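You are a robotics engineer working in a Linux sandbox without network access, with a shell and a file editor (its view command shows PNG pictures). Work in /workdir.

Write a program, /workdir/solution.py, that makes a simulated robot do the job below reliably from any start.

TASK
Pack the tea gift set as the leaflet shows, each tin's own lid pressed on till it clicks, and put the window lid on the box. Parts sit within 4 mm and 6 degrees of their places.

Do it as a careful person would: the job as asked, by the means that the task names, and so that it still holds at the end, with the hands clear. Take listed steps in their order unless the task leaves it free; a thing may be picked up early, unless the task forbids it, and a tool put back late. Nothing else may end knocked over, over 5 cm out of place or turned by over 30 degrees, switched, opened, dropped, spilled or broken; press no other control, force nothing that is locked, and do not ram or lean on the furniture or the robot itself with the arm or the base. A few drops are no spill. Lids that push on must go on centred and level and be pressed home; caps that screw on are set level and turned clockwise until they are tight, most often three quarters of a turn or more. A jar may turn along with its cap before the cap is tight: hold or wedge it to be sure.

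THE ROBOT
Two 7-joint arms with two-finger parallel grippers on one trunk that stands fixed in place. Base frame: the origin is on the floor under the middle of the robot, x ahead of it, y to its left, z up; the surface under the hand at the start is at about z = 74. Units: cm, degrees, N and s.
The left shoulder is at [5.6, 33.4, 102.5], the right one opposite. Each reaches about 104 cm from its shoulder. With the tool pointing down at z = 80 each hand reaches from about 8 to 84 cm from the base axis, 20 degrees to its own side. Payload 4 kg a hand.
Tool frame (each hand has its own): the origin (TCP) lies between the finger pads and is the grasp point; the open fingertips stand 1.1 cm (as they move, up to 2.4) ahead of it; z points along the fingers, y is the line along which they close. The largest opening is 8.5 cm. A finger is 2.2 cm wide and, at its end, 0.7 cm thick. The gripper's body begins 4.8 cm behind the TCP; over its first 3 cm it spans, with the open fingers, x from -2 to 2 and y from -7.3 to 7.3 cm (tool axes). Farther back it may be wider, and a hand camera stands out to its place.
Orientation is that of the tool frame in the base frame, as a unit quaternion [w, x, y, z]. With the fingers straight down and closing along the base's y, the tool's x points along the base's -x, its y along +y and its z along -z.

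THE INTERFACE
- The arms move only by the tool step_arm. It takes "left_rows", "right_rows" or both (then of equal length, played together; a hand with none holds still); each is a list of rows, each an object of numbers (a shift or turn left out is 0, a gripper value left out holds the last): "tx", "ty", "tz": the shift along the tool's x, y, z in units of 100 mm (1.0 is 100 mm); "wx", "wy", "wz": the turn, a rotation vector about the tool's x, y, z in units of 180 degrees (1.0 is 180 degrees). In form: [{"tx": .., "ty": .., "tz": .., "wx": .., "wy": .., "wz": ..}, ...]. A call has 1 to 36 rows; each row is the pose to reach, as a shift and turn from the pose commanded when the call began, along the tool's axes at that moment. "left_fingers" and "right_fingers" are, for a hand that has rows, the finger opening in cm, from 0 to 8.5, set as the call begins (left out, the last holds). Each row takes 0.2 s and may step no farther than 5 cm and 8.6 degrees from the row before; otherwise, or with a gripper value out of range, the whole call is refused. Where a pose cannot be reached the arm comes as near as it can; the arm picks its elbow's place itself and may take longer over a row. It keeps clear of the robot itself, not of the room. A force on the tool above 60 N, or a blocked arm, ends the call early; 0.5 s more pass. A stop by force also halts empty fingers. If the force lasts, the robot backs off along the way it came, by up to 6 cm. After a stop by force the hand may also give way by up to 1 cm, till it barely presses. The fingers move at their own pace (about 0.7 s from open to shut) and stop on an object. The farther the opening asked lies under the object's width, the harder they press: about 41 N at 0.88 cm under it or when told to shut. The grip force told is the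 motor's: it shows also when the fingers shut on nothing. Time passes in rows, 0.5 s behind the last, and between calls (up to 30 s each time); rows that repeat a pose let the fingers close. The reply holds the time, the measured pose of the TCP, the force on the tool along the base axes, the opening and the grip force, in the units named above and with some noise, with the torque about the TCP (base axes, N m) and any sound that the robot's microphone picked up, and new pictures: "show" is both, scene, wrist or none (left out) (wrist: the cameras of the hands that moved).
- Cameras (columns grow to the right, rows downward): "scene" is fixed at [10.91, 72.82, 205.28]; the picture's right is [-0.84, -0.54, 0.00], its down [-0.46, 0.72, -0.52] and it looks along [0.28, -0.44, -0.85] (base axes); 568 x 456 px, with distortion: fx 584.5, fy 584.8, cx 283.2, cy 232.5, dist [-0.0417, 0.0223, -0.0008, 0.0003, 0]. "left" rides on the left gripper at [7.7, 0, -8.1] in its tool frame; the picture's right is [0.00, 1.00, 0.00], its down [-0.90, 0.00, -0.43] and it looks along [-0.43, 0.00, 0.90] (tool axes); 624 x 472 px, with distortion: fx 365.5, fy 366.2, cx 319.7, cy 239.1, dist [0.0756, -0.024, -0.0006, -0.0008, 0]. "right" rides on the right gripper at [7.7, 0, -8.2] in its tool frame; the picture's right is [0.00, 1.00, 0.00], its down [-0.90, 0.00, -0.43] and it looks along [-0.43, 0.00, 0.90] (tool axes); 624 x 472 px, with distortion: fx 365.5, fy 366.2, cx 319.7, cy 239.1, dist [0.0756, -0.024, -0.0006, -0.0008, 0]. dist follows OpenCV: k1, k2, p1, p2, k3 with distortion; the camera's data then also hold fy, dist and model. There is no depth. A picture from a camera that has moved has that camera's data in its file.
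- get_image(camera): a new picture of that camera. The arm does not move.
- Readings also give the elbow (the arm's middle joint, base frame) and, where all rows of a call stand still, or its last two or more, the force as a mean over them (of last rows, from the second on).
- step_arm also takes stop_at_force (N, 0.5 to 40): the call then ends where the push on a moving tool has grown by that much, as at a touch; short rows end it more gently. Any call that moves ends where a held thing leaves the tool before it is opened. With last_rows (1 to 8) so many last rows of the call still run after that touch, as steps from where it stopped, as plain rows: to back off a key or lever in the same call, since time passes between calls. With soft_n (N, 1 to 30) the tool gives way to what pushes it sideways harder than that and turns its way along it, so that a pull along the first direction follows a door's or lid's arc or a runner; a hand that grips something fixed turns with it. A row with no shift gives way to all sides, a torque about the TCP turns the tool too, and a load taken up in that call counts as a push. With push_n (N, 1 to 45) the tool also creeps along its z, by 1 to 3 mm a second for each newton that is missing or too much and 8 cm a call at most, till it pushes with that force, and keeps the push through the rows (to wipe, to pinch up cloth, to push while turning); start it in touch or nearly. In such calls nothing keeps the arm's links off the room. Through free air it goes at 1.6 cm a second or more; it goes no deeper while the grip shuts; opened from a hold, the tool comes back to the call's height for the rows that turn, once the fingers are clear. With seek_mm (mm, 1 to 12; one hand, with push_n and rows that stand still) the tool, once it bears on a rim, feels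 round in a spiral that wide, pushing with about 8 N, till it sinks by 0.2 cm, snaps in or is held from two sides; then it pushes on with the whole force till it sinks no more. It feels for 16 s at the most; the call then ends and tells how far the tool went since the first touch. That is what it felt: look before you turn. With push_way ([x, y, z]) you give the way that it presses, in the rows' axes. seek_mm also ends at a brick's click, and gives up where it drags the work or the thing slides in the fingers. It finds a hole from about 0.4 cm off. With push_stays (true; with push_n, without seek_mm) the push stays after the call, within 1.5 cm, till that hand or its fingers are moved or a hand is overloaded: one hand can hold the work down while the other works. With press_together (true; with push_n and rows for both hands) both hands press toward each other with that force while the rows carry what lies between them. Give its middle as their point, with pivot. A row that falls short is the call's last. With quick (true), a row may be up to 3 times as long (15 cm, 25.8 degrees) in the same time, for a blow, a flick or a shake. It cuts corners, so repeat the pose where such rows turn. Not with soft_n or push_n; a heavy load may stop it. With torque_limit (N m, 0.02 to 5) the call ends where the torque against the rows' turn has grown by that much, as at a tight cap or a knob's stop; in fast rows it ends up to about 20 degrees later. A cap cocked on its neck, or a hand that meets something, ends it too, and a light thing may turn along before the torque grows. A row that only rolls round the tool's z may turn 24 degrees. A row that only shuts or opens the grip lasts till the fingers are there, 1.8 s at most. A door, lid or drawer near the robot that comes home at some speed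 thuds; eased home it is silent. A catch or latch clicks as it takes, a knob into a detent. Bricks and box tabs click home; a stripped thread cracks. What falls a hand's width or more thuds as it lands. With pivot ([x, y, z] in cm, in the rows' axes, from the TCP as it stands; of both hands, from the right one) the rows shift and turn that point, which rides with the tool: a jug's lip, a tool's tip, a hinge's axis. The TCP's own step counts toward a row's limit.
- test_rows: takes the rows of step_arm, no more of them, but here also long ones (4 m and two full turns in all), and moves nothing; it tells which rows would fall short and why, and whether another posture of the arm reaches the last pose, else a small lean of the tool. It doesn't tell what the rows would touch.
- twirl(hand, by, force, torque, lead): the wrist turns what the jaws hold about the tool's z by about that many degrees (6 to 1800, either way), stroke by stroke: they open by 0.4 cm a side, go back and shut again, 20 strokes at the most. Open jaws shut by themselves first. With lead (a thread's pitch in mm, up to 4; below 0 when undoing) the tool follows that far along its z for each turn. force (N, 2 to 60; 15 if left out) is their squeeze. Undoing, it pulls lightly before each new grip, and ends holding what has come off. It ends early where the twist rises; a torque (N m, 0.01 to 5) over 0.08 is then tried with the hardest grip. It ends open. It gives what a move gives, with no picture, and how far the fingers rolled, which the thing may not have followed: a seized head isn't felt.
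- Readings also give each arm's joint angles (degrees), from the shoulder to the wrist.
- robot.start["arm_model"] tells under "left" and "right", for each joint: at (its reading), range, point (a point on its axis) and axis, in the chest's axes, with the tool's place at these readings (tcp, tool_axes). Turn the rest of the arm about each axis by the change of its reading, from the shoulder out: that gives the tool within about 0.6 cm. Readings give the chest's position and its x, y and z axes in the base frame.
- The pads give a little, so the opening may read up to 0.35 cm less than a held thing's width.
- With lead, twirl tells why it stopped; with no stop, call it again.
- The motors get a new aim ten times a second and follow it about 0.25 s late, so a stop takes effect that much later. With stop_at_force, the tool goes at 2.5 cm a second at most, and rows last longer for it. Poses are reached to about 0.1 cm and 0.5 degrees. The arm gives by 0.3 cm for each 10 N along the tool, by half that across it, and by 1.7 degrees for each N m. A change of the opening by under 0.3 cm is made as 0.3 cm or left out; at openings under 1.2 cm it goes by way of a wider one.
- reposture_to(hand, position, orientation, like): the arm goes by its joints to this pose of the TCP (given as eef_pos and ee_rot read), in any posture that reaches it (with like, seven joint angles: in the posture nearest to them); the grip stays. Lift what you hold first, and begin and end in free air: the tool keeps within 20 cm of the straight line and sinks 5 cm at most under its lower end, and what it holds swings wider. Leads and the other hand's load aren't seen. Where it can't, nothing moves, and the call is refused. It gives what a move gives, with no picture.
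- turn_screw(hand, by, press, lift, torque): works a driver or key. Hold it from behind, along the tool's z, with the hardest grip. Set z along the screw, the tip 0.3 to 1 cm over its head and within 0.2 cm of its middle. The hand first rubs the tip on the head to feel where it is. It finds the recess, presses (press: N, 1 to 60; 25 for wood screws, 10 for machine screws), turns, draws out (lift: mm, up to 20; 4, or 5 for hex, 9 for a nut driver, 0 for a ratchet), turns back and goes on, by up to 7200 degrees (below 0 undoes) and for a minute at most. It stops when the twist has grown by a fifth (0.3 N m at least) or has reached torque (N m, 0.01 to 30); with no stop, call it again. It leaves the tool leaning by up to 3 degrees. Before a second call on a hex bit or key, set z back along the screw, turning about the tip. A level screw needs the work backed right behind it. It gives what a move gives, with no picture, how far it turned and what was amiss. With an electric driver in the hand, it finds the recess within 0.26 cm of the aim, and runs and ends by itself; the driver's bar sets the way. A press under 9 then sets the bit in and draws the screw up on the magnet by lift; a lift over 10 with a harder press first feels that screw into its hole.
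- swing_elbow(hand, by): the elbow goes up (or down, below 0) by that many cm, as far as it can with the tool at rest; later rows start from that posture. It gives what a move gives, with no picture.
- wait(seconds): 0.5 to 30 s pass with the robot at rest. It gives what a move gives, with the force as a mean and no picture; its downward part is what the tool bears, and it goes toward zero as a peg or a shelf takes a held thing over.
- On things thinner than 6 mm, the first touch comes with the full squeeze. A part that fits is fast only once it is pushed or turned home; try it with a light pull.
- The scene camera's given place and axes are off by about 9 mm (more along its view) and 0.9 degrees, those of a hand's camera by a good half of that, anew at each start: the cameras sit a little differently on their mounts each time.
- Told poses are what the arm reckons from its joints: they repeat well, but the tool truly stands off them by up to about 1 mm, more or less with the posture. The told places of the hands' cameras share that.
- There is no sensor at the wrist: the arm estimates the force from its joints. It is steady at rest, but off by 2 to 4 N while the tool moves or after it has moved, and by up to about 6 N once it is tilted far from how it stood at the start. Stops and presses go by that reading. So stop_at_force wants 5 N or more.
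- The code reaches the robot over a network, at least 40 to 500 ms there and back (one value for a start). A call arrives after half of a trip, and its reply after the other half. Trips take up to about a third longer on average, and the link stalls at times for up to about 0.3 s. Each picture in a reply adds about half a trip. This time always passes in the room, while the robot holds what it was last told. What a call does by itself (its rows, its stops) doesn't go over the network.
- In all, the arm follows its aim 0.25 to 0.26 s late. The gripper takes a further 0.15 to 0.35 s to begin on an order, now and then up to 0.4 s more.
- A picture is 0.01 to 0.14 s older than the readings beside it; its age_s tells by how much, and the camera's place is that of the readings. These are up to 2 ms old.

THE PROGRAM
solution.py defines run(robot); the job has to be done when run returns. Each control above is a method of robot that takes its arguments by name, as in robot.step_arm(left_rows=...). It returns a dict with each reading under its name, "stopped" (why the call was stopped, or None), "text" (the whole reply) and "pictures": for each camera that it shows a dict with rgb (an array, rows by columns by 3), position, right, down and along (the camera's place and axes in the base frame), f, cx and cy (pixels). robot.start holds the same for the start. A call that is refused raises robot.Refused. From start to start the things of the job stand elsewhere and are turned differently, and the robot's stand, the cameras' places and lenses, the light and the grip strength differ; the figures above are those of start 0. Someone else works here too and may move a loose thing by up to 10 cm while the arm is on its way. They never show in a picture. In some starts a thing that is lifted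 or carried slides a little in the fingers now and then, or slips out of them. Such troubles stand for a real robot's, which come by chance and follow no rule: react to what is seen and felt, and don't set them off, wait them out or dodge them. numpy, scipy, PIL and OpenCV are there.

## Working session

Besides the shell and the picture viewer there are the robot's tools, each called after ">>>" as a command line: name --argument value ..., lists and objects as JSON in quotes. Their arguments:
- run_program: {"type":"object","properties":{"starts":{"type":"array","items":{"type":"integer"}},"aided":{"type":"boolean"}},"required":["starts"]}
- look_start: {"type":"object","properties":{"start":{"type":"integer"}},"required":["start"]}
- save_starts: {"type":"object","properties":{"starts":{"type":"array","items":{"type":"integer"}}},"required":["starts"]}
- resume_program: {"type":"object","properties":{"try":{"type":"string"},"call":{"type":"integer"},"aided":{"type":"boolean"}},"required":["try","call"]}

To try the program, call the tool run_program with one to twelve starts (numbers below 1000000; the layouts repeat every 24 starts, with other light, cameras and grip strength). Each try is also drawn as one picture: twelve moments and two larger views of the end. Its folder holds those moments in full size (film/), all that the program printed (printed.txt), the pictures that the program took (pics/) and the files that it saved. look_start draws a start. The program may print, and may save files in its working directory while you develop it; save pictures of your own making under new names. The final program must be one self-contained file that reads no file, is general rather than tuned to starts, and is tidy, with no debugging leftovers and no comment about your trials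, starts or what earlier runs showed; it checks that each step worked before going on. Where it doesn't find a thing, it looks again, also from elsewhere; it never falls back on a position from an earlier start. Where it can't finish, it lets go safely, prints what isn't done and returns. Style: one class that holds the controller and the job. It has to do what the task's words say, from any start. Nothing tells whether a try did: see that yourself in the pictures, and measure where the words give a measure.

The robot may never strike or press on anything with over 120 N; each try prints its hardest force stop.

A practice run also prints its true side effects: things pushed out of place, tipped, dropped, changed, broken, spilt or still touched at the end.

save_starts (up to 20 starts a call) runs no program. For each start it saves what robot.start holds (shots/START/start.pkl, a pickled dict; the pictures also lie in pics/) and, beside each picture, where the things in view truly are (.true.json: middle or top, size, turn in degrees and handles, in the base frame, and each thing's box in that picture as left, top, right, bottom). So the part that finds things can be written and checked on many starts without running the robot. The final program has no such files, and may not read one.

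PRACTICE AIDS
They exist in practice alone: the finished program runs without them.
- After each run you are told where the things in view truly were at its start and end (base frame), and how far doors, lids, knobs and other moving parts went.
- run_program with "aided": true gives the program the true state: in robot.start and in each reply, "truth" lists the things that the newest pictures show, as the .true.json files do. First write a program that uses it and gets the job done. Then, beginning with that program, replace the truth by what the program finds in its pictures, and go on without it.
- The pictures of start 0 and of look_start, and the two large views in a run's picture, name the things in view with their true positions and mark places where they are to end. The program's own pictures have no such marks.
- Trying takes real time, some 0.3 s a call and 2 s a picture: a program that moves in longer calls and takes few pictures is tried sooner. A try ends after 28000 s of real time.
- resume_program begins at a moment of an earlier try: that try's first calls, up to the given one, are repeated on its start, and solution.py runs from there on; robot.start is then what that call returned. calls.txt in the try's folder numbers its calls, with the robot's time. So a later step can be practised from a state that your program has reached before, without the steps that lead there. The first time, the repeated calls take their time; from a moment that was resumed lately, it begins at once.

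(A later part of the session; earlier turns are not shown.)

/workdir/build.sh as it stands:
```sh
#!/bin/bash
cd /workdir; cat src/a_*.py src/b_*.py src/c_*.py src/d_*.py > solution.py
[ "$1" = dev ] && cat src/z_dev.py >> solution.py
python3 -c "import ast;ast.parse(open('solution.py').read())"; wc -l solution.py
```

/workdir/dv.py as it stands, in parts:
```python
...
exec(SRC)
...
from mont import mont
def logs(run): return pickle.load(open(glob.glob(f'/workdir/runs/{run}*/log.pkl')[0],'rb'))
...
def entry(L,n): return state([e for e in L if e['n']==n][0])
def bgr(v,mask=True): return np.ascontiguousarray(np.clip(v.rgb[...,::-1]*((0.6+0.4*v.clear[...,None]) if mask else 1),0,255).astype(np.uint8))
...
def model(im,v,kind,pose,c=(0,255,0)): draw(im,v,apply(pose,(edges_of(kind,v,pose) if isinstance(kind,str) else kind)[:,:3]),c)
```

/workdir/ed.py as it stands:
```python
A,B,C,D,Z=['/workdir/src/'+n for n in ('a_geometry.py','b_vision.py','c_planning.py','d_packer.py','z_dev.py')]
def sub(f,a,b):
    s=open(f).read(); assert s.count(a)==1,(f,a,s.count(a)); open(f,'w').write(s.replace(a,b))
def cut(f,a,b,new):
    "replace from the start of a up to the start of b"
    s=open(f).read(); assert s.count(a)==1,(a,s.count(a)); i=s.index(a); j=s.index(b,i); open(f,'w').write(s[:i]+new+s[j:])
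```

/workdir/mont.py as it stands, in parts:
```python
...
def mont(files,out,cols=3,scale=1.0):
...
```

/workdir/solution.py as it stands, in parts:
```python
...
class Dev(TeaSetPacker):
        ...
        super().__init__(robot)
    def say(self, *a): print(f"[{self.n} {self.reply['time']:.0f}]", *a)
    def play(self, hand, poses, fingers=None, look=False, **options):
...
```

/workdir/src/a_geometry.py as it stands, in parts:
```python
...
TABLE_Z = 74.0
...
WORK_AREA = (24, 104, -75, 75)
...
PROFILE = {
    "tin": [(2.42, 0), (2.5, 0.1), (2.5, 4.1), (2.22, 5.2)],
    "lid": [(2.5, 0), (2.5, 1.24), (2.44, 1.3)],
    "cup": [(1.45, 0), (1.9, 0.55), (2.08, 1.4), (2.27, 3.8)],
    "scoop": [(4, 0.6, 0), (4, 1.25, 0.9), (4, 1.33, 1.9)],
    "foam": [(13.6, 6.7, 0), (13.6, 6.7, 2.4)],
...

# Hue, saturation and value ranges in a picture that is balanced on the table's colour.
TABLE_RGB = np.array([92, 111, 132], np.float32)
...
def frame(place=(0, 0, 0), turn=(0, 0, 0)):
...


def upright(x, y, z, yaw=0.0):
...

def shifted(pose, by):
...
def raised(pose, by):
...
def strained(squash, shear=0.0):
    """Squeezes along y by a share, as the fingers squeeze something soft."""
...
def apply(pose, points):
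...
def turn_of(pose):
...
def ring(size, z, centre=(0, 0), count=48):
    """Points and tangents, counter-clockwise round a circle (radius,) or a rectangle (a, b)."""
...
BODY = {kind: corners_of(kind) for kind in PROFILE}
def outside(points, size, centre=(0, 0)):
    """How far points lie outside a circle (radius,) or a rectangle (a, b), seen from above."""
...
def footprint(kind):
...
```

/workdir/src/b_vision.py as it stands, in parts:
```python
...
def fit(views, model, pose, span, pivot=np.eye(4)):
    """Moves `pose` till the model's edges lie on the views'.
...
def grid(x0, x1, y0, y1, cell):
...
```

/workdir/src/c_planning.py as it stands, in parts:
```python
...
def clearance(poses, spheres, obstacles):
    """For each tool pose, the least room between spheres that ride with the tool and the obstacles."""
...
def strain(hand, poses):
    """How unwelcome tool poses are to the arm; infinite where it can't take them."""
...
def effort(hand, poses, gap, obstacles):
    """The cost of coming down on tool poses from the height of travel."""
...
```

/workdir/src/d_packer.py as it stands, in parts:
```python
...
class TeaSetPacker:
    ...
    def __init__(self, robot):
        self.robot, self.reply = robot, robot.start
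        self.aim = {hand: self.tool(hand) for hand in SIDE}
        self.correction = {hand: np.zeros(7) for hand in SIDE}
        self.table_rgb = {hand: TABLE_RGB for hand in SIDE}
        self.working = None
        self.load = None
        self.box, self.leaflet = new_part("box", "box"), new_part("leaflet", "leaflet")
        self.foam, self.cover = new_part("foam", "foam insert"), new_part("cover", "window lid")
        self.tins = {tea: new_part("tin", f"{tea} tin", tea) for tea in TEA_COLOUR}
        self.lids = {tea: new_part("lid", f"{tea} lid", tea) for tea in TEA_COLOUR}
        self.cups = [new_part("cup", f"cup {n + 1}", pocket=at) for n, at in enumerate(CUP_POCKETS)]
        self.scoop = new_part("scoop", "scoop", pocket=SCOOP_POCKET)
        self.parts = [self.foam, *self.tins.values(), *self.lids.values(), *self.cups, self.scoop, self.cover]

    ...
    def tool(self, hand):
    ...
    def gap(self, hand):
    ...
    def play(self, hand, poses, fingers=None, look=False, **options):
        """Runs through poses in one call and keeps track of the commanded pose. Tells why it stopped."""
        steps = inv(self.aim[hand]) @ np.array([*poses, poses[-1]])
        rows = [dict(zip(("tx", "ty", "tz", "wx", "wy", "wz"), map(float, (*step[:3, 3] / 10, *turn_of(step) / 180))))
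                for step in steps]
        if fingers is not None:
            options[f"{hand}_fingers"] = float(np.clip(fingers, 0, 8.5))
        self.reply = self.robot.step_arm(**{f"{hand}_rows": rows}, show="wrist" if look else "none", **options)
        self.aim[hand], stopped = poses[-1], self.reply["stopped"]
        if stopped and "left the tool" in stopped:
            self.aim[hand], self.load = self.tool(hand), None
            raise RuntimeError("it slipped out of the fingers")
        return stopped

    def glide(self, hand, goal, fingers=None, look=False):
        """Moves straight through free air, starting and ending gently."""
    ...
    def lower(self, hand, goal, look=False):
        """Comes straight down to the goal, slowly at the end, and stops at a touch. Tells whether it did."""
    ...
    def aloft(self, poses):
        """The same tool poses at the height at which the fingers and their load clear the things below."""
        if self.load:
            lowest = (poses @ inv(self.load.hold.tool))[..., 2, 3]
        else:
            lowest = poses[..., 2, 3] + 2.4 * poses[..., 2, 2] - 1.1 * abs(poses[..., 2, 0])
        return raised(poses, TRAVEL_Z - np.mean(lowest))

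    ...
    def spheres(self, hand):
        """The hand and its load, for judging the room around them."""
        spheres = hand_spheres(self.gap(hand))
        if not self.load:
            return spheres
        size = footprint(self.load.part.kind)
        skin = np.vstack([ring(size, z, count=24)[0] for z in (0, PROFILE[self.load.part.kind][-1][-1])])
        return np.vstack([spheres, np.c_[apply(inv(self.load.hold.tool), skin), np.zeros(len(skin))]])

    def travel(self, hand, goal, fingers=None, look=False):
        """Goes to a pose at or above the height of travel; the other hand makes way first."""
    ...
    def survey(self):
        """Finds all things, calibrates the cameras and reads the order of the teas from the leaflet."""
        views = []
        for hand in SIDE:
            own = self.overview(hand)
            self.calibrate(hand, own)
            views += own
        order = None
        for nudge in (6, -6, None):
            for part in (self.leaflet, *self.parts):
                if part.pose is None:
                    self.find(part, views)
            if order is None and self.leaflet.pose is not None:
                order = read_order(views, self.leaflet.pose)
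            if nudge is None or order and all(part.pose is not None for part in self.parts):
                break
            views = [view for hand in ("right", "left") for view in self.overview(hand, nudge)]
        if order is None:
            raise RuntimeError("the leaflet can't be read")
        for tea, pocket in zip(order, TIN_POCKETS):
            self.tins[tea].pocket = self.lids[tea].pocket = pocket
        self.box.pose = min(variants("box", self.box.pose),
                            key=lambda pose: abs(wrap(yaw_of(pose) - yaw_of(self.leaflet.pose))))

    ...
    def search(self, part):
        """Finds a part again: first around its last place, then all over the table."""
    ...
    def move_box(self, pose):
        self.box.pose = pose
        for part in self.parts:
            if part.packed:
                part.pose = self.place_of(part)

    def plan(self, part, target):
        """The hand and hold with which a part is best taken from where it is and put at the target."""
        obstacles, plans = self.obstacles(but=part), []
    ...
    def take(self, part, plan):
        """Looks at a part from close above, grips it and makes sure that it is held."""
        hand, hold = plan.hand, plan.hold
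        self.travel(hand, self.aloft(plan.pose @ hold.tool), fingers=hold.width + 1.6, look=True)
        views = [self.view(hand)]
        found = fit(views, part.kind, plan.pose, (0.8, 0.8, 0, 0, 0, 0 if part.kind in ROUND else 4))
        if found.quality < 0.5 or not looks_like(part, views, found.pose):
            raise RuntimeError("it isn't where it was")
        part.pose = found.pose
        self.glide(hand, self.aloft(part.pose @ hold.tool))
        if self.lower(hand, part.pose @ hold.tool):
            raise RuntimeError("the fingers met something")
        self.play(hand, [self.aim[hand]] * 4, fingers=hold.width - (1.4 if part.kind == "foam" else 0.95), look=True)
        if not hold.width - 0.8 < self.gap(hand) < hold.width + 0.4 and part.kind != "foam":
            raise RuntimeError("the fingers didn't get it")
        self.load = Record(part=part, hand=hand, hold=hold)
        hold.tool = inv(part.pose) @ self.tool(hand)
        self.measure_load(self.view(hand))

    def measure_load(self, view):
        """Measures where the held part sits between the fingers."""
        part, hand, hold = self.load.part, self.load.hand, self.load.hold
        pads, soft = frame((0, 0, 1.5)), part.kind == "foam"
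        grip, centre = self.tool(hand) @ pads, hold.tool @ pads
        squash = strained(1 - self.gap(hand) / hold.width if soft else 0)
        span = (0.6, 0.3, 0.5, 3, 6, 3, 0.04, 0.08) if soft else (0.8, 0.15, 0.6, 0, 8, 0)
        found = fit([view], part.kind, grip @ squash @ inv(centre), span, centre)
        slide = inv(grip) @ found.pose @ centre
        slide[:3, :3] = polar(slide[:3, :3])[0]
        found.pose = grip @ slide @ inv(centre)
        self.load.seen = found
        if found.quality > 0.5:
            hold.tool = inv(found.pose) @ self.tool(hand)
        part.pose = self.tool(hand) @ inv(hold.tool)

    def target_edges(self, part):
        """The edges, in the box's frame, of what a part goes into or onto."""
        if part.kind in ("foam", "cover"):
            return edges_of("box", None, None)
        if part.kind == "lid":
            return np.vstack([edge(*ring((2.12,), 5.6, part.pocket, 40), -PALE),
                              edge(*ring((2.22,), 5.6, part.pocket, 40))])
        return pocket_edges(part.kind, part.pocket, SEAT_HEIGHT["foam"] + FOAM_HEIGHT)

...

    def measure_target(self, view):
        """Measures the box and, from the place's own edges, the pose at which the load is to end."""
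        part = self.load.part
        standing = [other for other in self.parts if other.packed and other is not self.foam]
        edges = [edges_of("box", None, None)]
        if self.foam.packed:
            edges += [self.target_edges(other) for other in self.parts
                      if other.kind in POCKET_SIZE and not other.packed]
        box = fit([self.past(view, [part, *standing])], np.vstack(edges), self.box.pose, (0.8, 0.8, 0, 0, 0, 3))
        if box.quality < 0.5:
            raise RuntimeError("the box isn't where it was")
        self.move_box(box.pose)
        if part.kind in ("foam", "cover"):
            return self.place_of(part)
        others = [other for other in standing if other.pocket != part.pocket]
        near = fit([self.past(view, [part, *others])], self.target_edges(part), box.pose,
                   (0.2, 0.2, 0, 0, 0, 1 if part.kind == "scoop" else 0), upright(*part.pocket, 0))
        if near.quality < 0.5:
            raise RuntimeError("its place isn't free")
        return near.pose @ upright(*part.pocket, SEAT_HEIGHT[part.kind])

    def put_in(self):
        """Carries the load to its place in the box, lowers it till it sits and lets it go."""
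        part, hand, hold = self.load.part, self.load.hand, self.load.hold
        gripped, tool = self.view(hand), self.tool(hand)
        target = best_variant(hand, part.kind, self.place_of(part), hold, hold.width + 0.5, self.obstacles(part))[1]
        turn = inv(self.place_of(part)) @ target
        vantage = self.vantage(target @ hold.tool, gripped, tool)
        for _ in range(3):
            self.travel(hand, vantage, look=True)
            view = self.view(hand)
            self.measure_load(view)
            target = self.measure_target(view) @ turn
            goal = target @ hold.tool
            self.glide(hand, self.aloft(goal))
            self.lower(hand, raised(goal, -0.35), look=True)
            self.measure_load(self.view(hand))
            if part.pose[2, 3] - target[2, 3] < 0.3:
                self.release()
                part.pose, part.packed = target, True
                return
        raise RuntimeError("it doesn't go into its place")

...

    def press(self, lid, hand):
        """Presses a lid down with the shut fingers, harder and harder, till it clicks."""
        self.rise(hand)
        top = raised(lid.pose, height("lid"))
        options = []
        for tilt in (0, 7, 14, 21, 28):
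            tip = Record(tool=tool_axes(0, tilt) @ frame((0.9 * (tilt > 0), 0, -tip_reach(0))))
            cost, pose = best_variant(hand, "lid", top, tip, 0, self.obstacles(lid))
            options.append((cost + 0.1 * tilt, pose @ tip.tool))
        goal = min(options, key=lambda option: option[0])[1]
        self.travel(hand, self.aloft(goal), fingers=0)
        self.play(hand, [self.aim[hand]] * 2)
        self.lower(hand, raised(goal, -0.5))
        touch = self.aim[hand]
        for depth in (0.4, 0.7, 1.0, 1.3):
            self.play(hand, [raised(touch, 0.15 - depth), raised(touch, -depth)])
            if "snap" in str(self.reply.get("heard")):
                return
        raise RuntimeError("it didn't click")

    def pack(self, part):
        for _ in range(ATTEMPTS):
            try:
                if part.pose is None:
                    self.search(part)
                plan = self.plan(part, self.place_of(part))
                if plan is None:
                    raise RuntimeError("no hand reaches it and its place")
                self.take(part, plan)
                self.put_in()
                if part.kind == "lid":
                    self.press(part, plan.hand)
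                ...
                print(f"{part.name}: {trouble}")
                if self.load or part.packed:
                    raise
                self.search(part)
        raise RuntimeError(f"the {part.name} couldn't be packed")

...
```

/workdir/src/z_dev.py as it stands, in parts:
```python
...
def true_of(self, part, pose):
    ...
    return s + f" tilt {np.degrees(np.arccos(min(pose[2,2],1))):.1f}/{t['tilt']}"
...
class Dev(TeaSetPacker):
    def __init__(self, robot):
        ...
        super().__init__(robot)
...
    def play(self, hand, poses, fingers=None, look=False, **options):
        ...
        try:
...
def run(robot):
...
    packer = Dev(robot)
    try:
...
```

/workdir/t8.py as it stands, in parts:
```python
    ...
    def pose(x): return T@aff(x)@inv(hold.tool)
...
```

```bash
cd /workdir; head -32 runs/010_start4/printed.txt | cut -c1-170
python3 - <<'EOF'
from ed import *
sub(Z,'''def say(self, *a): print(f"[{self.n} {self.reply['time']:.0f}]", *a)''','''def say(self, *a): print(f"[{self.n} {self.reply['time']:.0f}]", *a, file=DEVLOG, flush=True)''')
sub(Z,'class Dev(','''_print = print
def print(*a, **k):
    _print(*a, **k)
    if "file" not in k: _print("!!", *a, file=DEVLOG, flush=True)
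DEVLOG = None
class Dev(''')
sub(Z,'''    packer = Dev(robot)''','''    global DEVLOG
    DEVLOG = open("dev.txt", "w")
    packer = Dev(robot)''')
sub('dv.py',"from mont import mont","print=_print\nfrom mont import mont")
EOF
cat > t7.py <<'EOF'
from dv import *
L=logs('010'); print([e['n'] for e in L])
ims=[]
for n in [e['n'] for e in L][19:21]+[e['n'] for e in L][24:25]+[68,71,73]:
    s,v=entry(L,n); im=bgr(v); h=s.load.hand
    model(im,v,'tin',s.tool(h)@inv(s.load.hold.tool))
    ims.append(im[60:440,100:540])
mont(ims,'view/a.png',3,1.15)
EOF
python3 t7.py
```

```text
[8 34] calib left [-0.11  0.28  0.73  0.21  0.08  0.45 -0.47] [-0.08 -0.03  0.  ] dyaw 0.3 tilt 0.0/0
[17 75] calib right [-0.08  0.01  0.97 -0.3   0.37  0.14 -0.04] [-0.01  0.01  0.  ] dyaw 0.4 tilt 0.0/0
[17 75] TAKE foam insert left tilt 0 from [54.1  47.68 74.  ] cost 3.4
[22 101]   load q 0.99 fit [ 0.08 -0.09 -0.12] [0.08 0.07 0.8 ] | fit-true [-0.15  0.07 -0.12] dyaw -0.4 tilt 0.1/0 | used-true [-0.15  0.07 -0.12] dyaw -0.4 tilt 0.1/0 g
[24 108]   load q 0.98 fit [-0.    0.08 -0.07] [ 0.13  0.13 -0.58] | fit-true [-0.13 -0.19 -0.18] dyaw -0.0 tilt 0.3/0 | used-true [-0.13 -0.19 -0.18] dyaw -0.0 tilt 0.3/
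[24 108]   target box-true [-0.08 -0.03  0.  ] dyaw 0.3 tilt 0.0/0 | local [0. 0.] | local-true 
[26 114]   load q 0.97 fit [ 0.   -0.03  0.01] [-0.17 -0.13  0.08] | fit-true [-0.09 -0.14 -0.16] dyaw 0.4 tilt 0.1/0 | used-true [-0.09 -0.14 -0.16] dyaw 0.4 tilt 0.1/0 
[27 116] TAKE jasmine tin right tilt 28 from [ 62.63 -25.91  74.  ] cost 4.5
[33 132]   load q 0.79 fit [ 0.16 -0.01 -0.03] [-0.   -2.47 -0.  ] | fit-true [ 0.04 -0.12 -0.03] tilt 2.5/0 | used-true [ 0.04 -0.12 -0.03] tilt 2.5/0 gap 4.92
[35 137]   load q 0.84 fit [ 0.    0.01 -0.07] [0.   0.15 0.  ] | fit-true [ 0.07 -0.02 -0.04] tilt 0.1/2 | used-true [ 0.07 -0.02 -0.04] tilt 0.1/2 gap 4.92
[35 137]   target box-true [ 0.03 -0.03  0.  ] dyaw 0.4 tilt 0.0/0 | local [ 0.02 -0.01] | local-true [ 0.05 -0.04  0.  ] dyaw 0.4 tilt 0.0/0
[37 143]     right at [61.04 11.09 79.91] e [0.01 0.04 0.35] F [1.3, 0.6, 3.9]  
[37 143]   load q 0.82 fit [ 0.01 -0.01  0.03] [-0.   -0.16 -0.  ] | fit-true [ 0.03 -0.02 -0.07] tilt 0.5/2 | used-true [ 0.03 -0.02 -0.07] tilt 0.5/2 gap 4.92
[38 145] TAKE oolong tin left tilt 7 from [72.45 11.02 74.  ] cost 4.4
oolong tin: it isn't where it was
[42 159] TAKE oolong tin right tilt 21 from [74.79  2.36 74.  ] cost 4.7
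[47 175]   load q 0.80 fit [ 0.04  0.01 -0.08] [-0.  -0.6  0. ] | fit-true [ 0.03 -0.12 -0.08] tilt 0.6/0 | used-true [ 0.03 -0.12 -0.08] tilt 0.6/0 gap 5.0
[49 180]   load q 0.72 fit [ 0.01  0.04 -0.03] [ 0.    0.12 -0.  ] | fit-true [ 0.04 -0.05 -0.08] tilt 0.3/1 | used-true [ 0.04 -0.05 -0.08] tilt 0.3/1 gap 5.0
[49 180]   target box-true [ 0.01 -0.02  0.  ] dyaw 0.5 tilt 0.0/0 | local [ 0.01 -0.02] | local-true [ 0.02 -0.03  0.  ] dyaw -0.5 tilt 0.0/0
[51 185]   load q 0.67 fit [-0.42  0.    0.09] [ 0.01  5.96 -0.01] | fit-true [-0.15 -0.14 -0.04] tilt 5.8/0 | used-true [-0.15 -0.14 -0.04] tilt 5.8/0 gap 5.0
[52 187] TAKE rose tin right tilt 7 from [ 71.37 -11.69  74.  ] cost 4.1
[57 198]   load q 0.71 fit [ 0.06 -0.   -0.07] [ 0.01 -1.08  0.  ] | fit-true [-0.02 -0.1  -0.07] tilt 1.1/0 | used-true [-0.02 -0.1  -0.07] tilt 1.1/0 gap 4.92
[59 202]   load q 0.79 fit [-0.09  0.02  0.04] [-0.    0.91 -0.  ] | fit-true [-0.02 -0.1  -0.03] tilt 1.1/1 | used-true [-0.02 -0.1  -0.03] tilt 1.1/1 gap 4.92
[59 202]   target box-true [-0.02 -0.05  0.  ] dyaw 0.4 tilt 0.0/0 | local [0.02 0.  ] | local-true [-0.   -0.05  0.  ] dyaw -0.6 tilt 0.0/0
[61 207]     right at [61.76 -1.81 79.61] e [ 0.09 -0.04  0.32] F [-0.2, 2.9, 5.7]  
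[61 207]   load q 0.53 fit [ 0.   -0.   -0.09] [ 0.   -0.28  0.  ] | fit-true [-0.04 -0.1  -0.11] tilt 0.5/0 | used-true [-0.04 -0.1  -0.11] tilt 0.5/0 gap 4.92
[62 210]     right at [61.75 -1.81 79.61] e [ 0.08 -0.04  0.32] F [0.9, 3.3, 1.0]  
[62 210] TAKE smoked tin left tilt 35 from [75.63 32.37 74.  ] cost 4.9
[68 226]   load q 0.55 fit [ 0.1  -0.02 -0.03] [-0.01 -1.95  0.  ] | fit-true [-0.09 -0.05 -0.03] tilt 1.9/0 | used-true [-0.09 -0.05 -0.03] tilt 1.9/0 gap 5.0
[71 233]   load q 0.66 fit [-0.48 -0.02 -0.06] [ 0.04  6.64 -0.01] | fit-true [-0.24  0.17 -0.09] tilt 6.6/2 | used-true [-0.24  0.17 -0.09] tilt 6.6/2 gap 5.0
[71 233]   target box-true [-0.12  0.08  0.  ] dyaw 0.5 tilt 0.0/0 | local [ 0.02 -0.01] | local-true [-0.1   0.07  0.  ] dyaw -0.5 tilt 0.0/0
[73 238]     left at [61.27 -7.31 81.64] e [-0.02  0.01  2.23] F [-0.8, -0.2, -2.9] ): touch 
[2, 3, 4, 5, 6, 7, 8, 11, 12, 13, 14, 15, 16, 17, 19, 22, 24, 26, 30, 33, 35, 37, 41, 42, 44, 47, 49, 51, 54, 57, 59, 61, 65, 68, 71, 73, 75, 77, 79, 81]Traceback (most recent call last):
  File "/workdir/t7.py", line 5, in <module>
    s,v=entry(L,n); im=bgr(v); h=s.load.hand
                                 ^^^^^^^^^^^
AttributeError: 'NoneType' object has no attribute 'hand'
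```

View /workdir/view/a.png

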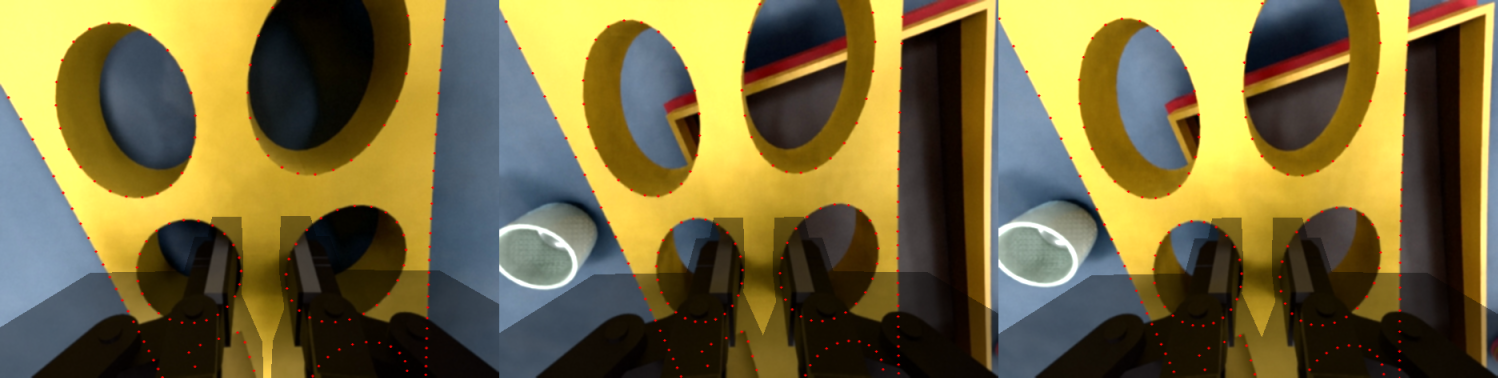

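```bash
cd /workdir; sed -i "s/^for n in .*/for n in (33,47,51,57,68,71):/" t7.py; sed -i 's/im=bgr(v); h=/im=bgr(v); im=(255*(im\/255.)**0.7).astype(np.uint8); h=/' t7.py; sed -i 's/im\[60:440,100:540\]/im[120:460,150:490]/; s/3,1.15/3,1.45/' t7.py; python3 t7.py >/dev/null
```

```text
(no output)
```

View /workdir/view/a.png

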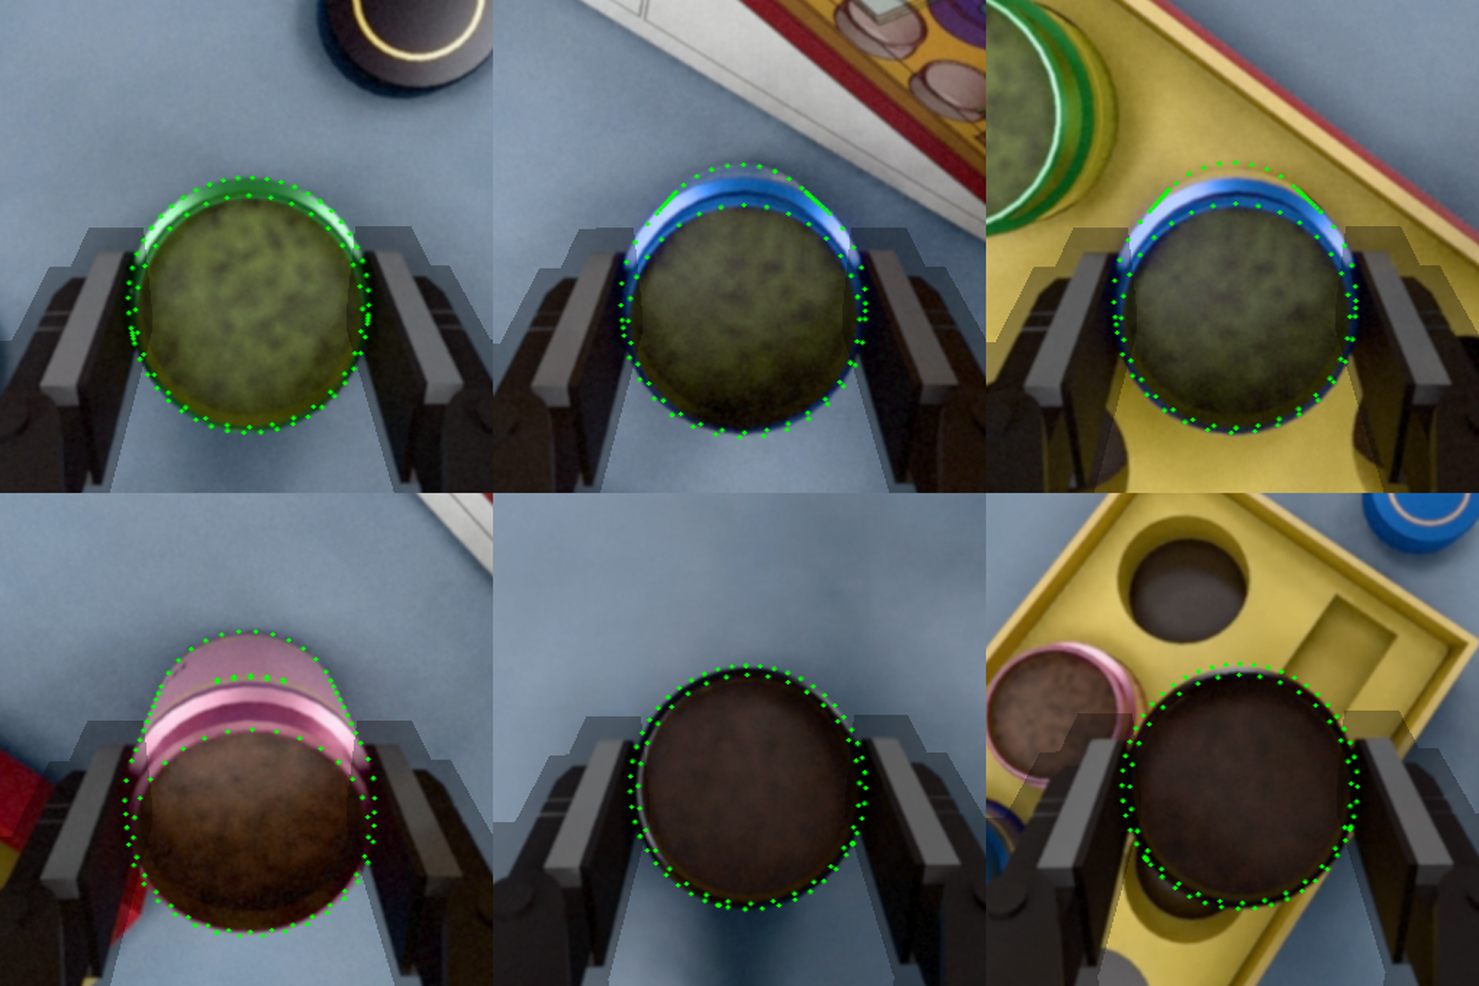

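```bash
cd /workdir; python3 - <<'EOF'
from ed import *
sub(A,'''# Hue, saturation''','''# How far a held part may slide and turn along the tool's axes; the foam also squashes.
SLIDE = {
    "foam": (0.6, 0.3, 0.5, 3, 6, 3, 0.04, 0.08),
    "tin": (0.6, 0.15, 0.6, 0, 0, 0),
    "lid": (0.6, 0.15, 0.4, 0, 6, 0),
    "cup": (0.6, 0.15, 0.6, 0, 0, 0),
    "scoop": (0.8, 0.15, 0.4, 0, 6, 0),
    "cover": (0.8, 0.15, 0.4, 1, 6, 1),
}

# Hue, saturation''')
cut(D,'        self.play(hand, [self.aim[hand]] * 4, fingers=hold.width - (1.4','    def target_edges','''        soft = part.kind == "foam"
        self.play(hand, [self.aim[hand]] * 4, fingers=hold.width - (1.4 if soft else 0.95), look=True)
        hold.tool = hold.seen = inv(part.pose) @ self.tool(hand)
        self.load = Record(part=part, hand=hand, hold=hold)
        seen = self.sight_load(self.view(hand))
        if seen is None or norm((inv(seen) @ hold.tool)[:3, 3]) > 0.7 or not (soft or abs(self.gap(hand) - hold.width) < 0.4):
            self.release(1.6)
            raise RuntimeError("the fingers didn't get it well")
        hold.tool, hold.seen = seen if soft else hold.tool @ frame((0, (inv(hold.tool) @ seen)[1, 3], 0)), seen

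    def sight_load(self, view):
        """The tool's pose in the frame of the held part as a picture shows it, or None."""
        part, hand, hold = self.load.part, self.load.hand, self.load.hold
        pads = frame((0, 0, 1.5))
        grip, centre = self.tool(hand) @ pads, hold.seen @ pads
        squash = strained(1 - self.gap(hand) / hold.width if part.kind == "foam" else 0)
        found = fit([view], part.kind, grip @ squash @ inv(centre), SLIDE[part.kind], centre)
        slide = inv(grip) @ found.pose @ centre
        slide[:3, :3] = polar(slide[:3, :3])[0]
        self.load.quality = found.quality
        return centre @ inv(slide) @ inv(pads) if found.quality > 0.45 else None

    def follow_load(self, view):
        """Notes how the held part has slid in the fingers since it was last seen."""
        part, hand, hold = self.load.part, self.load.hand, self.load.hold
        seen = self.sight_load(view)
        if seen is not None:
            slide = seen @ inv(hold.seen)
            if norm(apply(slide, BODY[part.kind]) - BODY[part.kind], axis=1).max() > 0.12:
                hold.tool, hold.seen = slide @ hold.tool, seen
        part.pose = self.tool(hand) @ inv(hold.tool)
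        return seen is not None

''')
cut(D,'        for _ in range(3):\n            self.travel(hand, vantage','    def press','''        for nudge in (0, 0.12, -0.12):
            self.travel(hand, vantage, look=True)
            view = self.view(hand)
            if not self.follow_load(view):
                raise RuntimeError("it doesn't sit well in the fingers")
            target = self.measure_target(view) @ turn
            goal = shifted(target @ hold.tool, nudge * np.cross((target @ hold.tool)[:3, 1], (0, 0, -1)))
            self.glide(hand, self.aloft(goal))
            self.lower(hand, raised(goal, -0.35), look=True)
            self.follow_load(self.view(hand))
            if part.pose[2, 3] - target[2, 3] < 0.3:
                self.release(0.5)
                part.pose, part.packed = target, True
                return
        raise RuntimeError("it doesn't go into its place")

    def release(self, play):
        hand, width = self.load.hand, self.load.hold.width
        self.load = None
        self.play(hand, [self.aim[hand]] * 4, fingers=width + play)

    def set_down(self):
        """Puts the load on a free piece of the table, as near to the box as it can."""
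        part, hand, hold = self.load.part, self.load.hand, self.load.hold
        spots = np.array([upright(x, y, TABLE_Z, yaw) for x, y in self.ground for yaw in range(0, 360, 30)])
        spots = spots[np.isfinite(strain(hand, spots @ hold.tool))]
        obstacles = self.obstacles(but=part)
        room = clearance(spots @ hold.tool, self.spheres(hand), obstacles)
        costs = (effort(hand, spots @ hold.tool, hold.width + 1.6, obstacles) + 4 * np.maximum(2.5 - room, 0)
                 + 99 * (outside(apply(inv(self.box.pose), spots[:, :3, 3]), footprint("box")) < 0)
                 + 0.1 * norm(spots[:, :2, 3] - self.box.pose[:2, 3], axis=1))
        for _ in range(3):
            spot = spots[np.argmin(costs)]
            self.travel(hand, self.aloft(spot @ hold.tool))
            self.lower(hand, raised(spot @ hold.tool, -0.3))
            if self.tool(hand)[2, 3] - (spot @ hold.tool)[2, 3] < 0.9:
                break
            costs += 99 * (norm(spots[:, :2, 3] - spot[:2, 3], axis=1) < 8)
        part.pose = spot
        self.release(1.6)

''')
sub(D,'''        skin = np.vstack([ring(size, z, count=24)[0] for z in (0, PROFILE[self.load.part.kind][-1][-1])])
''','''        top = PROFILE[self.load.part.kind][-1][-1]
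        skin = np.vstack([ring(np.multiply(size, share), z, count=24)[0] for share, z in ((0.4, 0), (1, 0), (1, top))])
''')
sub(D,'''        self.box.pose = min(variants''','''        places = np.array([part.pose[:2, 3] for part in self.parts if part.pose is not None], np.float32)
        self.ground = [(x, y) for x, y, _ in grid(*WORK_AREA, 3).reshape(-1, 3)
                       if cv2.pointPolygonTest(cv2.convexHull(places), (x, y), True) > -1.5]
        self.box.pose = min(variants''')
sub(D,'''        self.load = None
        self.box, self.leaflet''','''        self.load = None
        self.ground = []
        self.box, self.leaflet''')
sub(D,'''                if self.load or part.packed:
                    raise
                self.search(part)''','''                if part.packed:
                    raise
                if self.load:
                    self.set_down()
                self.search(part)''')
sub(D,'''            self.aim[hand], self.load = self.tool(hand), None
''','''            if self.load:
                self.load.part.pose = self.tool(hand) @ inv(self.load.hold.tool)
            self.aim[hand], self.load = self.tool(hand), None
''')
cut(Z,'    def measure_load(self, view):','    def measure_target','''    def sight_load(self, view):
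        seen = super().sight_load(view); part, hand, hold = self.load.part, self.load.hand, self.load.hold
        if seen is None: self.say("  load NOT SEEN", f"q {self.load.quality:.2f}", "gap", self.gap(hand), true_of(self, part, self.tool(hand) @ inv(hold.tool))); return seen
        d = hold.seen @ inv(seen)
        self.say("  load q", f"{self.load.quality:.2f}", "moved", d[:3, 3], turn_of(d).round(1), "| fit", true_of(self, part, self.tool(hand) @ inv(seen)), "| before", true_of(self, part, self.tool(hand) @ inv(hold.tool)), "gap", self.gap(hand))
        return seen
''')
EOF
./build.sh dev
```

```text
1182 solution.py
```

>>> run_program --starts '[4,1]' --aided true

```text
start 4: the program ran to its end; ended at 322 s after 116 calls; force stops 0; side effects: none; picture: runs/011_start4/film.png
truly, at the start (base frame, cm): tea set box middle [58.5, 1.6, 76.0], turned -89.0 degrees; foam insert middle [54.0, 47.6, 75.2], turned -163.0 degrees; jasmine tea tin middle [62.7, -25.9, 76.6], turned 149.0 degrees; oolong tea tin middle [72.5, 11.0, 76.6], turned 99.0 degrees; rose tea tin middle [71.4, -11.7, 76.6], turned 34.0 degrees; smoked tea tin middle [75.6, 32.4, 76.6], turned 170.0 degrees; tasting cup middle [72.2, 19.9, 75.9], turned -149.0 degrees; tasting cup middle [49.4, -28.7, 75.9], turned 123.0 degrees; tasting cup middle [40.6, 10.0, 75.9], turned -138.0 degrees; bamboo scoop middle [46.2, -12.4, 74.9], turned -67.0 degrees; window lid middle [58.0, -45.8, 77.2], turned 173.0 degrees; jasmine tin lid middle [37.0, 29.5, 74.6], turned -92.0 degrees; oolong tin lid middle [56.5, -18.0, 74.6], turned 4.0 degrees; rose tin lid middle [53.7, 23.2, 74.6], turned -116.0 degrees; smoked tin lid middle [71.3, -27.0, 74.6], turned 139.0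 degrees
truly, at the end (base frame, cm): tea set box middle [58.5, 1.6, 76.0], turned -89.0 degrees; foam insert middle [58.5, 1.7, 75.6], turned -89.0 degrees; jasmine tea tin middle [61.4, 11.7, 77.0], turned 168.0 degrees; oolong tea tin middle [61.7, 5.1, 77.0], turned 89.0 degrees; rose tea tin middle [61.7, -1.5, 77.0], turned 28.0 degrees; smoked tea tin middle [61.9, -8.3, 77.0], turned 130.0 degrees; tasting cup middle [72.2, 19.9, 75.9], turned -149.0 degrees; tasting cup middle [49.4, -28.7, 75.9], turned 123.0 degrees; tasting cup middle [40.6, 10.0, 75.9], turned -138.0 degrees; bamboo scoop middle [46.2, -12.4, 74.9], turned -67.0 degrees; window lid middle [58.0, -45.8, 77.2], turned 173.0 degrees; jasmine tin lid middle [61.4, 11.7, 79.3], turned -109.0 degrees; oolong tin lid middle [61.7, 5.1, 79.4], turned 23.0 degrees; rose tin lid middle [53.7, 23.2, 74.6], turned -116.0 degrees; smoked tin lid middle [71.3, -27.0, 74.6], turned 139.0 degrees
foam insert: the fingers met something
oolong lid: it didn't click
Stopped: it didn't click

start 1: the program ran to its end; ended at 290 s after 84 calls; force stops 0; side effects: none; picture: runs/011_start1/film.png
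truly, at the start (base frame, cm): tea set box middle [57.7, 3.4, 76.0], turned -91.0 degrees; foam insert middle [66.9, 50.6, 75.2], turned -157.0 degrees; jasmine tea tin middle [73.2, -12.1, 76.6], turned 122.0 degrees; oolong tea tin middle [40.7, 1.6, 76.6], turned -130.0 degrees; rose tea tin middle [81.7, -21.2, 76.6], turned 154.0 degrees; smoked tea tin middle [61.5, 31.7, 76.6], turned -97.0 degrees; tasting cup middle [46.3, 35.2, 75.9], turned -123.0 degrees; tasting cup middle [63.3, -20.6, 75.9], turned -120.0 degrees; tasting cup middle [43.3, 15.4, 75.9], turned -45.0 degrees; bamboo scoop middle [45.4, -10.4, 74.9], turned -63.0 degrees; window lid middle [64.0, -40.9, 77.2], turned 165.0 degrees; jasmine tin lid middle [70.2, 32.9, 74.6], turned -35.0 degrees; oolong tin lid middle [54.1, -21.1, 74.6], turned -111.0 degrees; rose tin lid middle [85.8, 34.6, 74.6], turned 102.0 degrees; smoked tin lid middle [72.8, 4.1, 74.6], turned -123.0 degrees; leaflet middle [89.7, 7.0, 87.3], turned -90.0 degrees
truly, at the end (base frame, cm): tea set box middle [57.7, 3.4, 76.0], turned -91.0 degrees; foam insert middle [53.2, -5.2, 79.2], turned -90.0 degrees; jasmine tea tin middle [73.2, -12.1, 76.6], turned 122.0 degrees; oolong tea tin middle [40.7, 1.6, 76.6], turned -130.0 degrees; rose tea tin middle [81.7, -21.2, 76.6], turned 154.0 degrees; smoked tea tin middle [61.5, 31.7, 76.6], turned -97.0 degrees; tasting cup middle [46.3, 35.2, 75.9], turned -123.0 degrees; tasting cup middle [63.3, -20.6, 75.9], turned -120.0 degrees; tasting cup middle [43.3, 15.4, 75.9], turned -45.0 degrees; bamboo scoop middle [45.4, -10.4, 74.9], turned -63.0 degrees; window lid middle [64.0, -40.9, 77.2], turned 165.0 degrees; jasmine tin lid middle [70.2, 32.9, 74.6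], turned -35.0 degrees; oolong tin lid middle [54.1, -21.1, 74.6], turned -111.0 degrees; rose tin lid middle [85.8, 34.6, 74.6], turned 102.0 degrees; smoked tin lid middle [72.8, 4.1, 74.6], turned -123.0 degrees
foam insert: the fingers met something
foam insert: it doesn't go into its place
foam insert: it slipped out of the fingers
foam insert: it slipped out of the fingers
Stopped: the foam insert wasn't found
```

```bash
cd /workdir
cut -c1-200 runs/011_start1/dev.txt; echo; grep -n -A4 -E "TAKE foam" runs/011_start4/dev.txt | cut -c1-200 | head -12; sed -n '/TAKE jasmine lid/,$p' runs/011_start4/dev.txt | cut -c1-200
```

```text
[8 34] calib left [ 0.29  0.15 -0.95 -0.03 -0.32 -0.01 -0.21] [-0.14 -0.05  0.  ] dyaw -0.1 tilt 0.0/0
[17 76] calib right [-0.21 -0.21  0.35  0.17 -0.02 -0.47 -0.61] [ 0.03 -0.16  0.  ] dyaw -0.1 tilt 0.0/0
[17 76] TAKE foam insert left tilt 0 from [66.8  50.56 74.  ] cost 3.6
[21 98]     left at [67.5  51.1  77.66] e [0.1  0.09 1.18] F [0.6, -1.1, 1.6] ): touch 
!! foam insert: the fingers met something
[23 103] TAKE foam insert left tilt 14 from [73.83 50.84 74.  ] cost 4.3
[27 114]   load q 0.75 moved [ 0.22 -0.19 -0.41] [-0.4 -0.1  1. ] | fit [-0.31  0.1  -0.41] dyaw 0.8 tilt 0.5/0 | before [-0.03  0.02  0.  ] dyaw -0.1 tilt 0.0/0 gap 5.56
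[29 121]   load q 0.98 moved [ 0.07 -0.15 -0.14] [-0.   0.7 -0.7] | fit [-0.38 -0.3  -0.57] dyaw 0.2 tilt 0.8/1 | before [-0.22 -0.22 -0.43] dyaw 0.8 tilt 0.2/1 gap 5.56
[29 121]   target box-true [-0.15 -0.09  0.  ] dyaw -0.2 tilt 0.0/0 | local [0. 0.] | local-true 
[31 126]     left at [57.46  4.21 80.68] e [ 0.01 -0.    3.2 ] F [0.6, 0.4, 1.9] ): touch 
[31 126]   load q 0.99 moved [ 0.    0.06 -0.07] [ 1.8  0.9 -0.1] | fit [-0.4  -0.31 -0.61] dyaw 0.0 tilt 2.3/3 | before [-0.42 -0.29 -0.54] dyaw 0.1 tilt 0.4/3 gap 5.47
[33 131]   load q 0.99 moved [-0.11  0.01  0.06] [0.  0.2 0.1] | fit [-0.42 -0.22 -0.53] dyaw 0.2 tilt 2.5/3 | before [-0.43 -0.32 -0.6 ] dyaw 0.1 tilt 2.3/3 gap 5.52
[33 131]   target box-true [-0.12 -0.07  0.  ] dyaw -0.0 tilt 0.0/0 | local [0. 0.] | local-true 
[35 136]     left at [57.7   4.19 80.75] e [ 0.08 -0.08  3.28] F [0.6, -1.3, 1.2] ): touch 
[35 136]   load q 0.99 moved [-0.08  0.11  0.12] [1.  0.5 0.4] | fit [-0.34 -0.3  -0.35] dyaw 0.3 tilt 1.6/2 | before [-0.43 -0.37 -0.47] dyaw -0.1 tilt 0.5/2 gap 5.52
[37 139]   load q 0.99 moved [ 0.01 -0.01 -0.  ] [0.1 0.  0. ] | fit [-0.39 -0.26 -0.38] dyaw -0.2 tilt 3.6/4 | before [-0.38 -0.25 -0.37] dyaw -0.2 tilt 3.5/4 gap 5.52
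[37 139]   target box-true [-0.16 -0.07  0.  ] dyaw -0.1 tilt 0.0/0 | local [0. 0.] | local-true 
[39 144]     left at [57.35  4.03 80.8 ] e [-0.   -0.04  3.45] F [-0.6, -1.2, 2.0] ): touch 
[39 144]   load q 1.00 moved [ 0.03  0.02 -0.05] [ 0.5  0.3 -0.1] | fit [-0.34 -0.22 -0.35] dyaw -0.3 tilt 0.8/1 | before [-0.35 -0.18 -0.3 ] dyaw -0.2 tilt 0.3/1 gap 5.52
!! foam insert: it doesn't go into its place
[47 166] TAKE foam insert left tilt 0 from [66.1  44.66 74.  ] cost 3.6
[51 180]   load q 0.99 moved [ 0.2  -0.03 -0.1 ] [0.1 0.1 1. ] | fit [-0.22  0.03 -0.1 ] dyaw -0.2 tilt 0.1/0 | before [-0.02 -0.01  0.  ] dyaw -1.2 tilt 0.0/0 gap 4.76
[53 183]     left at [65.83 44.88 84.19] e [ 3.83 -0.01 -0.01] F [0.3, -0.2, 1.9] : the held thing left the tool; the commanded pose is now the measured one 
!! foam insert: it slipped out of the fingers
[54 187] TAKE foam insert left tilt 0 from [65.8  44.83 74.  ] cost 3.6
[58 200]   load q 1.00 moved [ 0.23 -0.02 -0.08] [0.2 0.  0.9] | fit [-0.23  0.05 -0.08] dyaw -0.7 tilt 0.2/0 | before [-0.    0.03  0.  ] dyaw -1.6 tilt 0.0/0 gap 4.72
[61 209]     left at [52.96 -4.66 84.03] e [ 0.05  0.02 -0.13] F [-0.3, 0.1, 2.5] ): the held thing left the tool; the commanded pose is now the measured one 
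!! foam insert: it slipped out of the fingers
!! Stopped: the foam insert wasn't found
[84 290] END ['foam insert', 'jasmine tin', 'oolong tin', 'rose tin', 'smoked tin', 'jasmine lid', 'oolong lid', 'rose lid', 'smoked lid', 'cup 1', 'cup 2', 'cup 3', 'scoop', 'window lid'] cpu 17

3:[17 74] TAKE foam insert left tilt 0 from [54.1  47.65 74.  ] cost 3.4
4-[21 94]     left at [54.66 48.04 77.79] e [0.02 0.07 1.31] F [0.4, 0.2, 0.4] ): touch 
5-!! foam insert: the fingers met something
6:[23 99] TAKE foam insert left tilt 0 from [50.92 42.26 74.  ] cost 3.3
7-[27 112]   load q 1.00 moved [ 0.11 -0.09 -0.09] [ 0.2 -0.   0.8] | fit [-0.11  0.01 -0.09] dyaw -0.5 tilt 0.2/0 | before [ 0.03 -0.05  0.  ] dyaw -1.3 tilt 0.0/0 gap 4.92
8-[29 118]   load q 0.98 moved [-0.    0.07 -0.12] [ 0.3  0.2 -0.4] | fit [-0.17 -0.21 -0.24] dyaw -0.4 tilt 0.4/0 | before [-0.23 -0.21 -0.12] dyaw -0.0 tilt 0.3/0 gap 4.72
9-[29 118]   target box-true [-0.05 -0.02  0.  ] dyaw 0.3 tilt 0.0/0 | local [0. 0.] | local-true 
10-[31 124]   load q 0.93 moved [-0.03  0.01  0.03] [0.  0.3 0.1] | fit [-0.12 -0.12 -0.17] dyaw 0.1 tilt 0.1/0 | before [-0.13 -0.14 -0.2 ] dyaw 0.0 tilt 0.2/0 gap 4.72
[77 245] TAKE jasmine lid left tilt 0 from [36.98 29.56 74.  ] cost 4.3
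[82 258]   load q 0.96 moved [-0.    0.05  0.03] [ 0. -1. -0.] | fit [-0.02 -0.04 -0.02] tilt 1.0/0 | before [-0.03 -0.08 -0.05] tilt 0.0/0 gap 5.04
[84 263]   load q 0.97 moved [-0.01 -0.05 -0.  ] [ 0.  -0.2 -0. ] | fit [-0.07 -0.04 -0.01] tilt 1.1/0 | before [-0.02 -0.03 -0.04] tilt 0.2/0 gap 5.04
[84 263]   target box-true [-0.16  0.    0.  ] dyaw 0.1 tilt 0.0/0 | local [-0.06  0.14] | local-true [-0.11 -0.    0.  ] tilt 0.0/0
[86 266]     left at [61.33 11.67 81.06] e [0.06 0.   0.38] F [-0.5, 0.3, 0.8] : touch 
[86 266]   load q 0.87 moved [ 0.   -0.02  0.02] [ 0.  -0.4 -0. ] | fit [-0.08 -0.    0.03] tilt 1.2/0 | before [-0.05 -0.   -0.02] tilt 0.3/0 gap 5.04
[91 274]     left at [61.33 11.65 82.36] e [ 0.04 -0.05  0.46] F [0.2, 0.1, 1.4] : touch 
[92 276]     left at [61.37 11.62 82.33] e [ 0.08 -0.08  0.37] F [-1.0, 0.5, 6.7]  
[93 277]     left at [61.42 11.6  82.33] e [ 0.13 -0.1   0.67] F [-1.6, 1.1, 11.0]  
[94 278]     left at [61.46 11.61 82.3 ] e [ 0.17 -0.09  0.94] F [-2.6, 0.9, 15.3]  
[95 279]     left at [61.43 11.64 82.2 ] e [ 0.14 -0.06  1.14] F [-3.5, 1.3, 18.1]  {'heard': 'snap'}
[95 279] TAKE oolong lid right tilt 7 from [ 56.46 -17.99  74.  ] cost 5.0
[101 296]   load q 0.95 moved [0.04 0.05 0.06] [ 0.  -0.9 -0. ] | fit [ 0.03 -0.04  0.01] tilt 0.9/0 | before [ 0.03 -0.1  -0.05] tilt 0.0/0 gap 5.04
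[103 300]   load q 0.94 moved [ 0.04  0.04 -0.03] [-0.   0.1  0. ] | fit [ 0.1  -0.04  0.01] tilt 1.2/1 | before [ 0.09 -0.13 -0.02] tilt 0.5/1 gap 5.04
[103 300]   target box-true [0.03 0.06 0.  ] dyaw 0.6 tilt 0.0/0 | local [-0.03 -0.09] | local-true [ 0.01 -0.04  0.  ] tilt 0.0/0
[105 304]     right at [61.58  4.76 81.18] e [ 0.07 -0.01  0.39] F [0.4, 2.9, 0.9] ): touch 
[105 304]   load q 0.96 moved [ 0.02  0.02 -0.01] [-0.   0.4  0. ] | fit [0.1  0.01 0.03] tilt 0.4/0 | before [ 0.08 -0.05 -0.01] tilt 0.1/0 gap 5.04
[110 311]     right at [62.07  5.49 82.6 ] e [0.07 0.08 0.61] F [1.3, 2.4, 1.4] ): touch 
[111 313]     right at [62.1   5.5  82.57] e [0.1  0.09 0.37] F [1.1, 2.6, 3.9]  
[112 314]     right at [62.12  5.48 82.54] e [0.12 0.07 0.64] F [0.0, 2.4, 9.4]  
[113 315]     right at [62.14  5.49 82.53] e [0.14 0.08 0.93] F [-0.1, 1.8, 12.9]  
[114 316]     right at [62.17  5.53 82.51] e [0.17 0.12 1.21] F [-1.3, 0.8, 16.9]  
!! oolong lid: it didn't click
!! Stopped: it didn't click
[116 322] END ['rose lid', 'smoked lid', 'cup 1', 'cup 2', 'cup 3', 'scoop', 'window lid'] cpu 13
```

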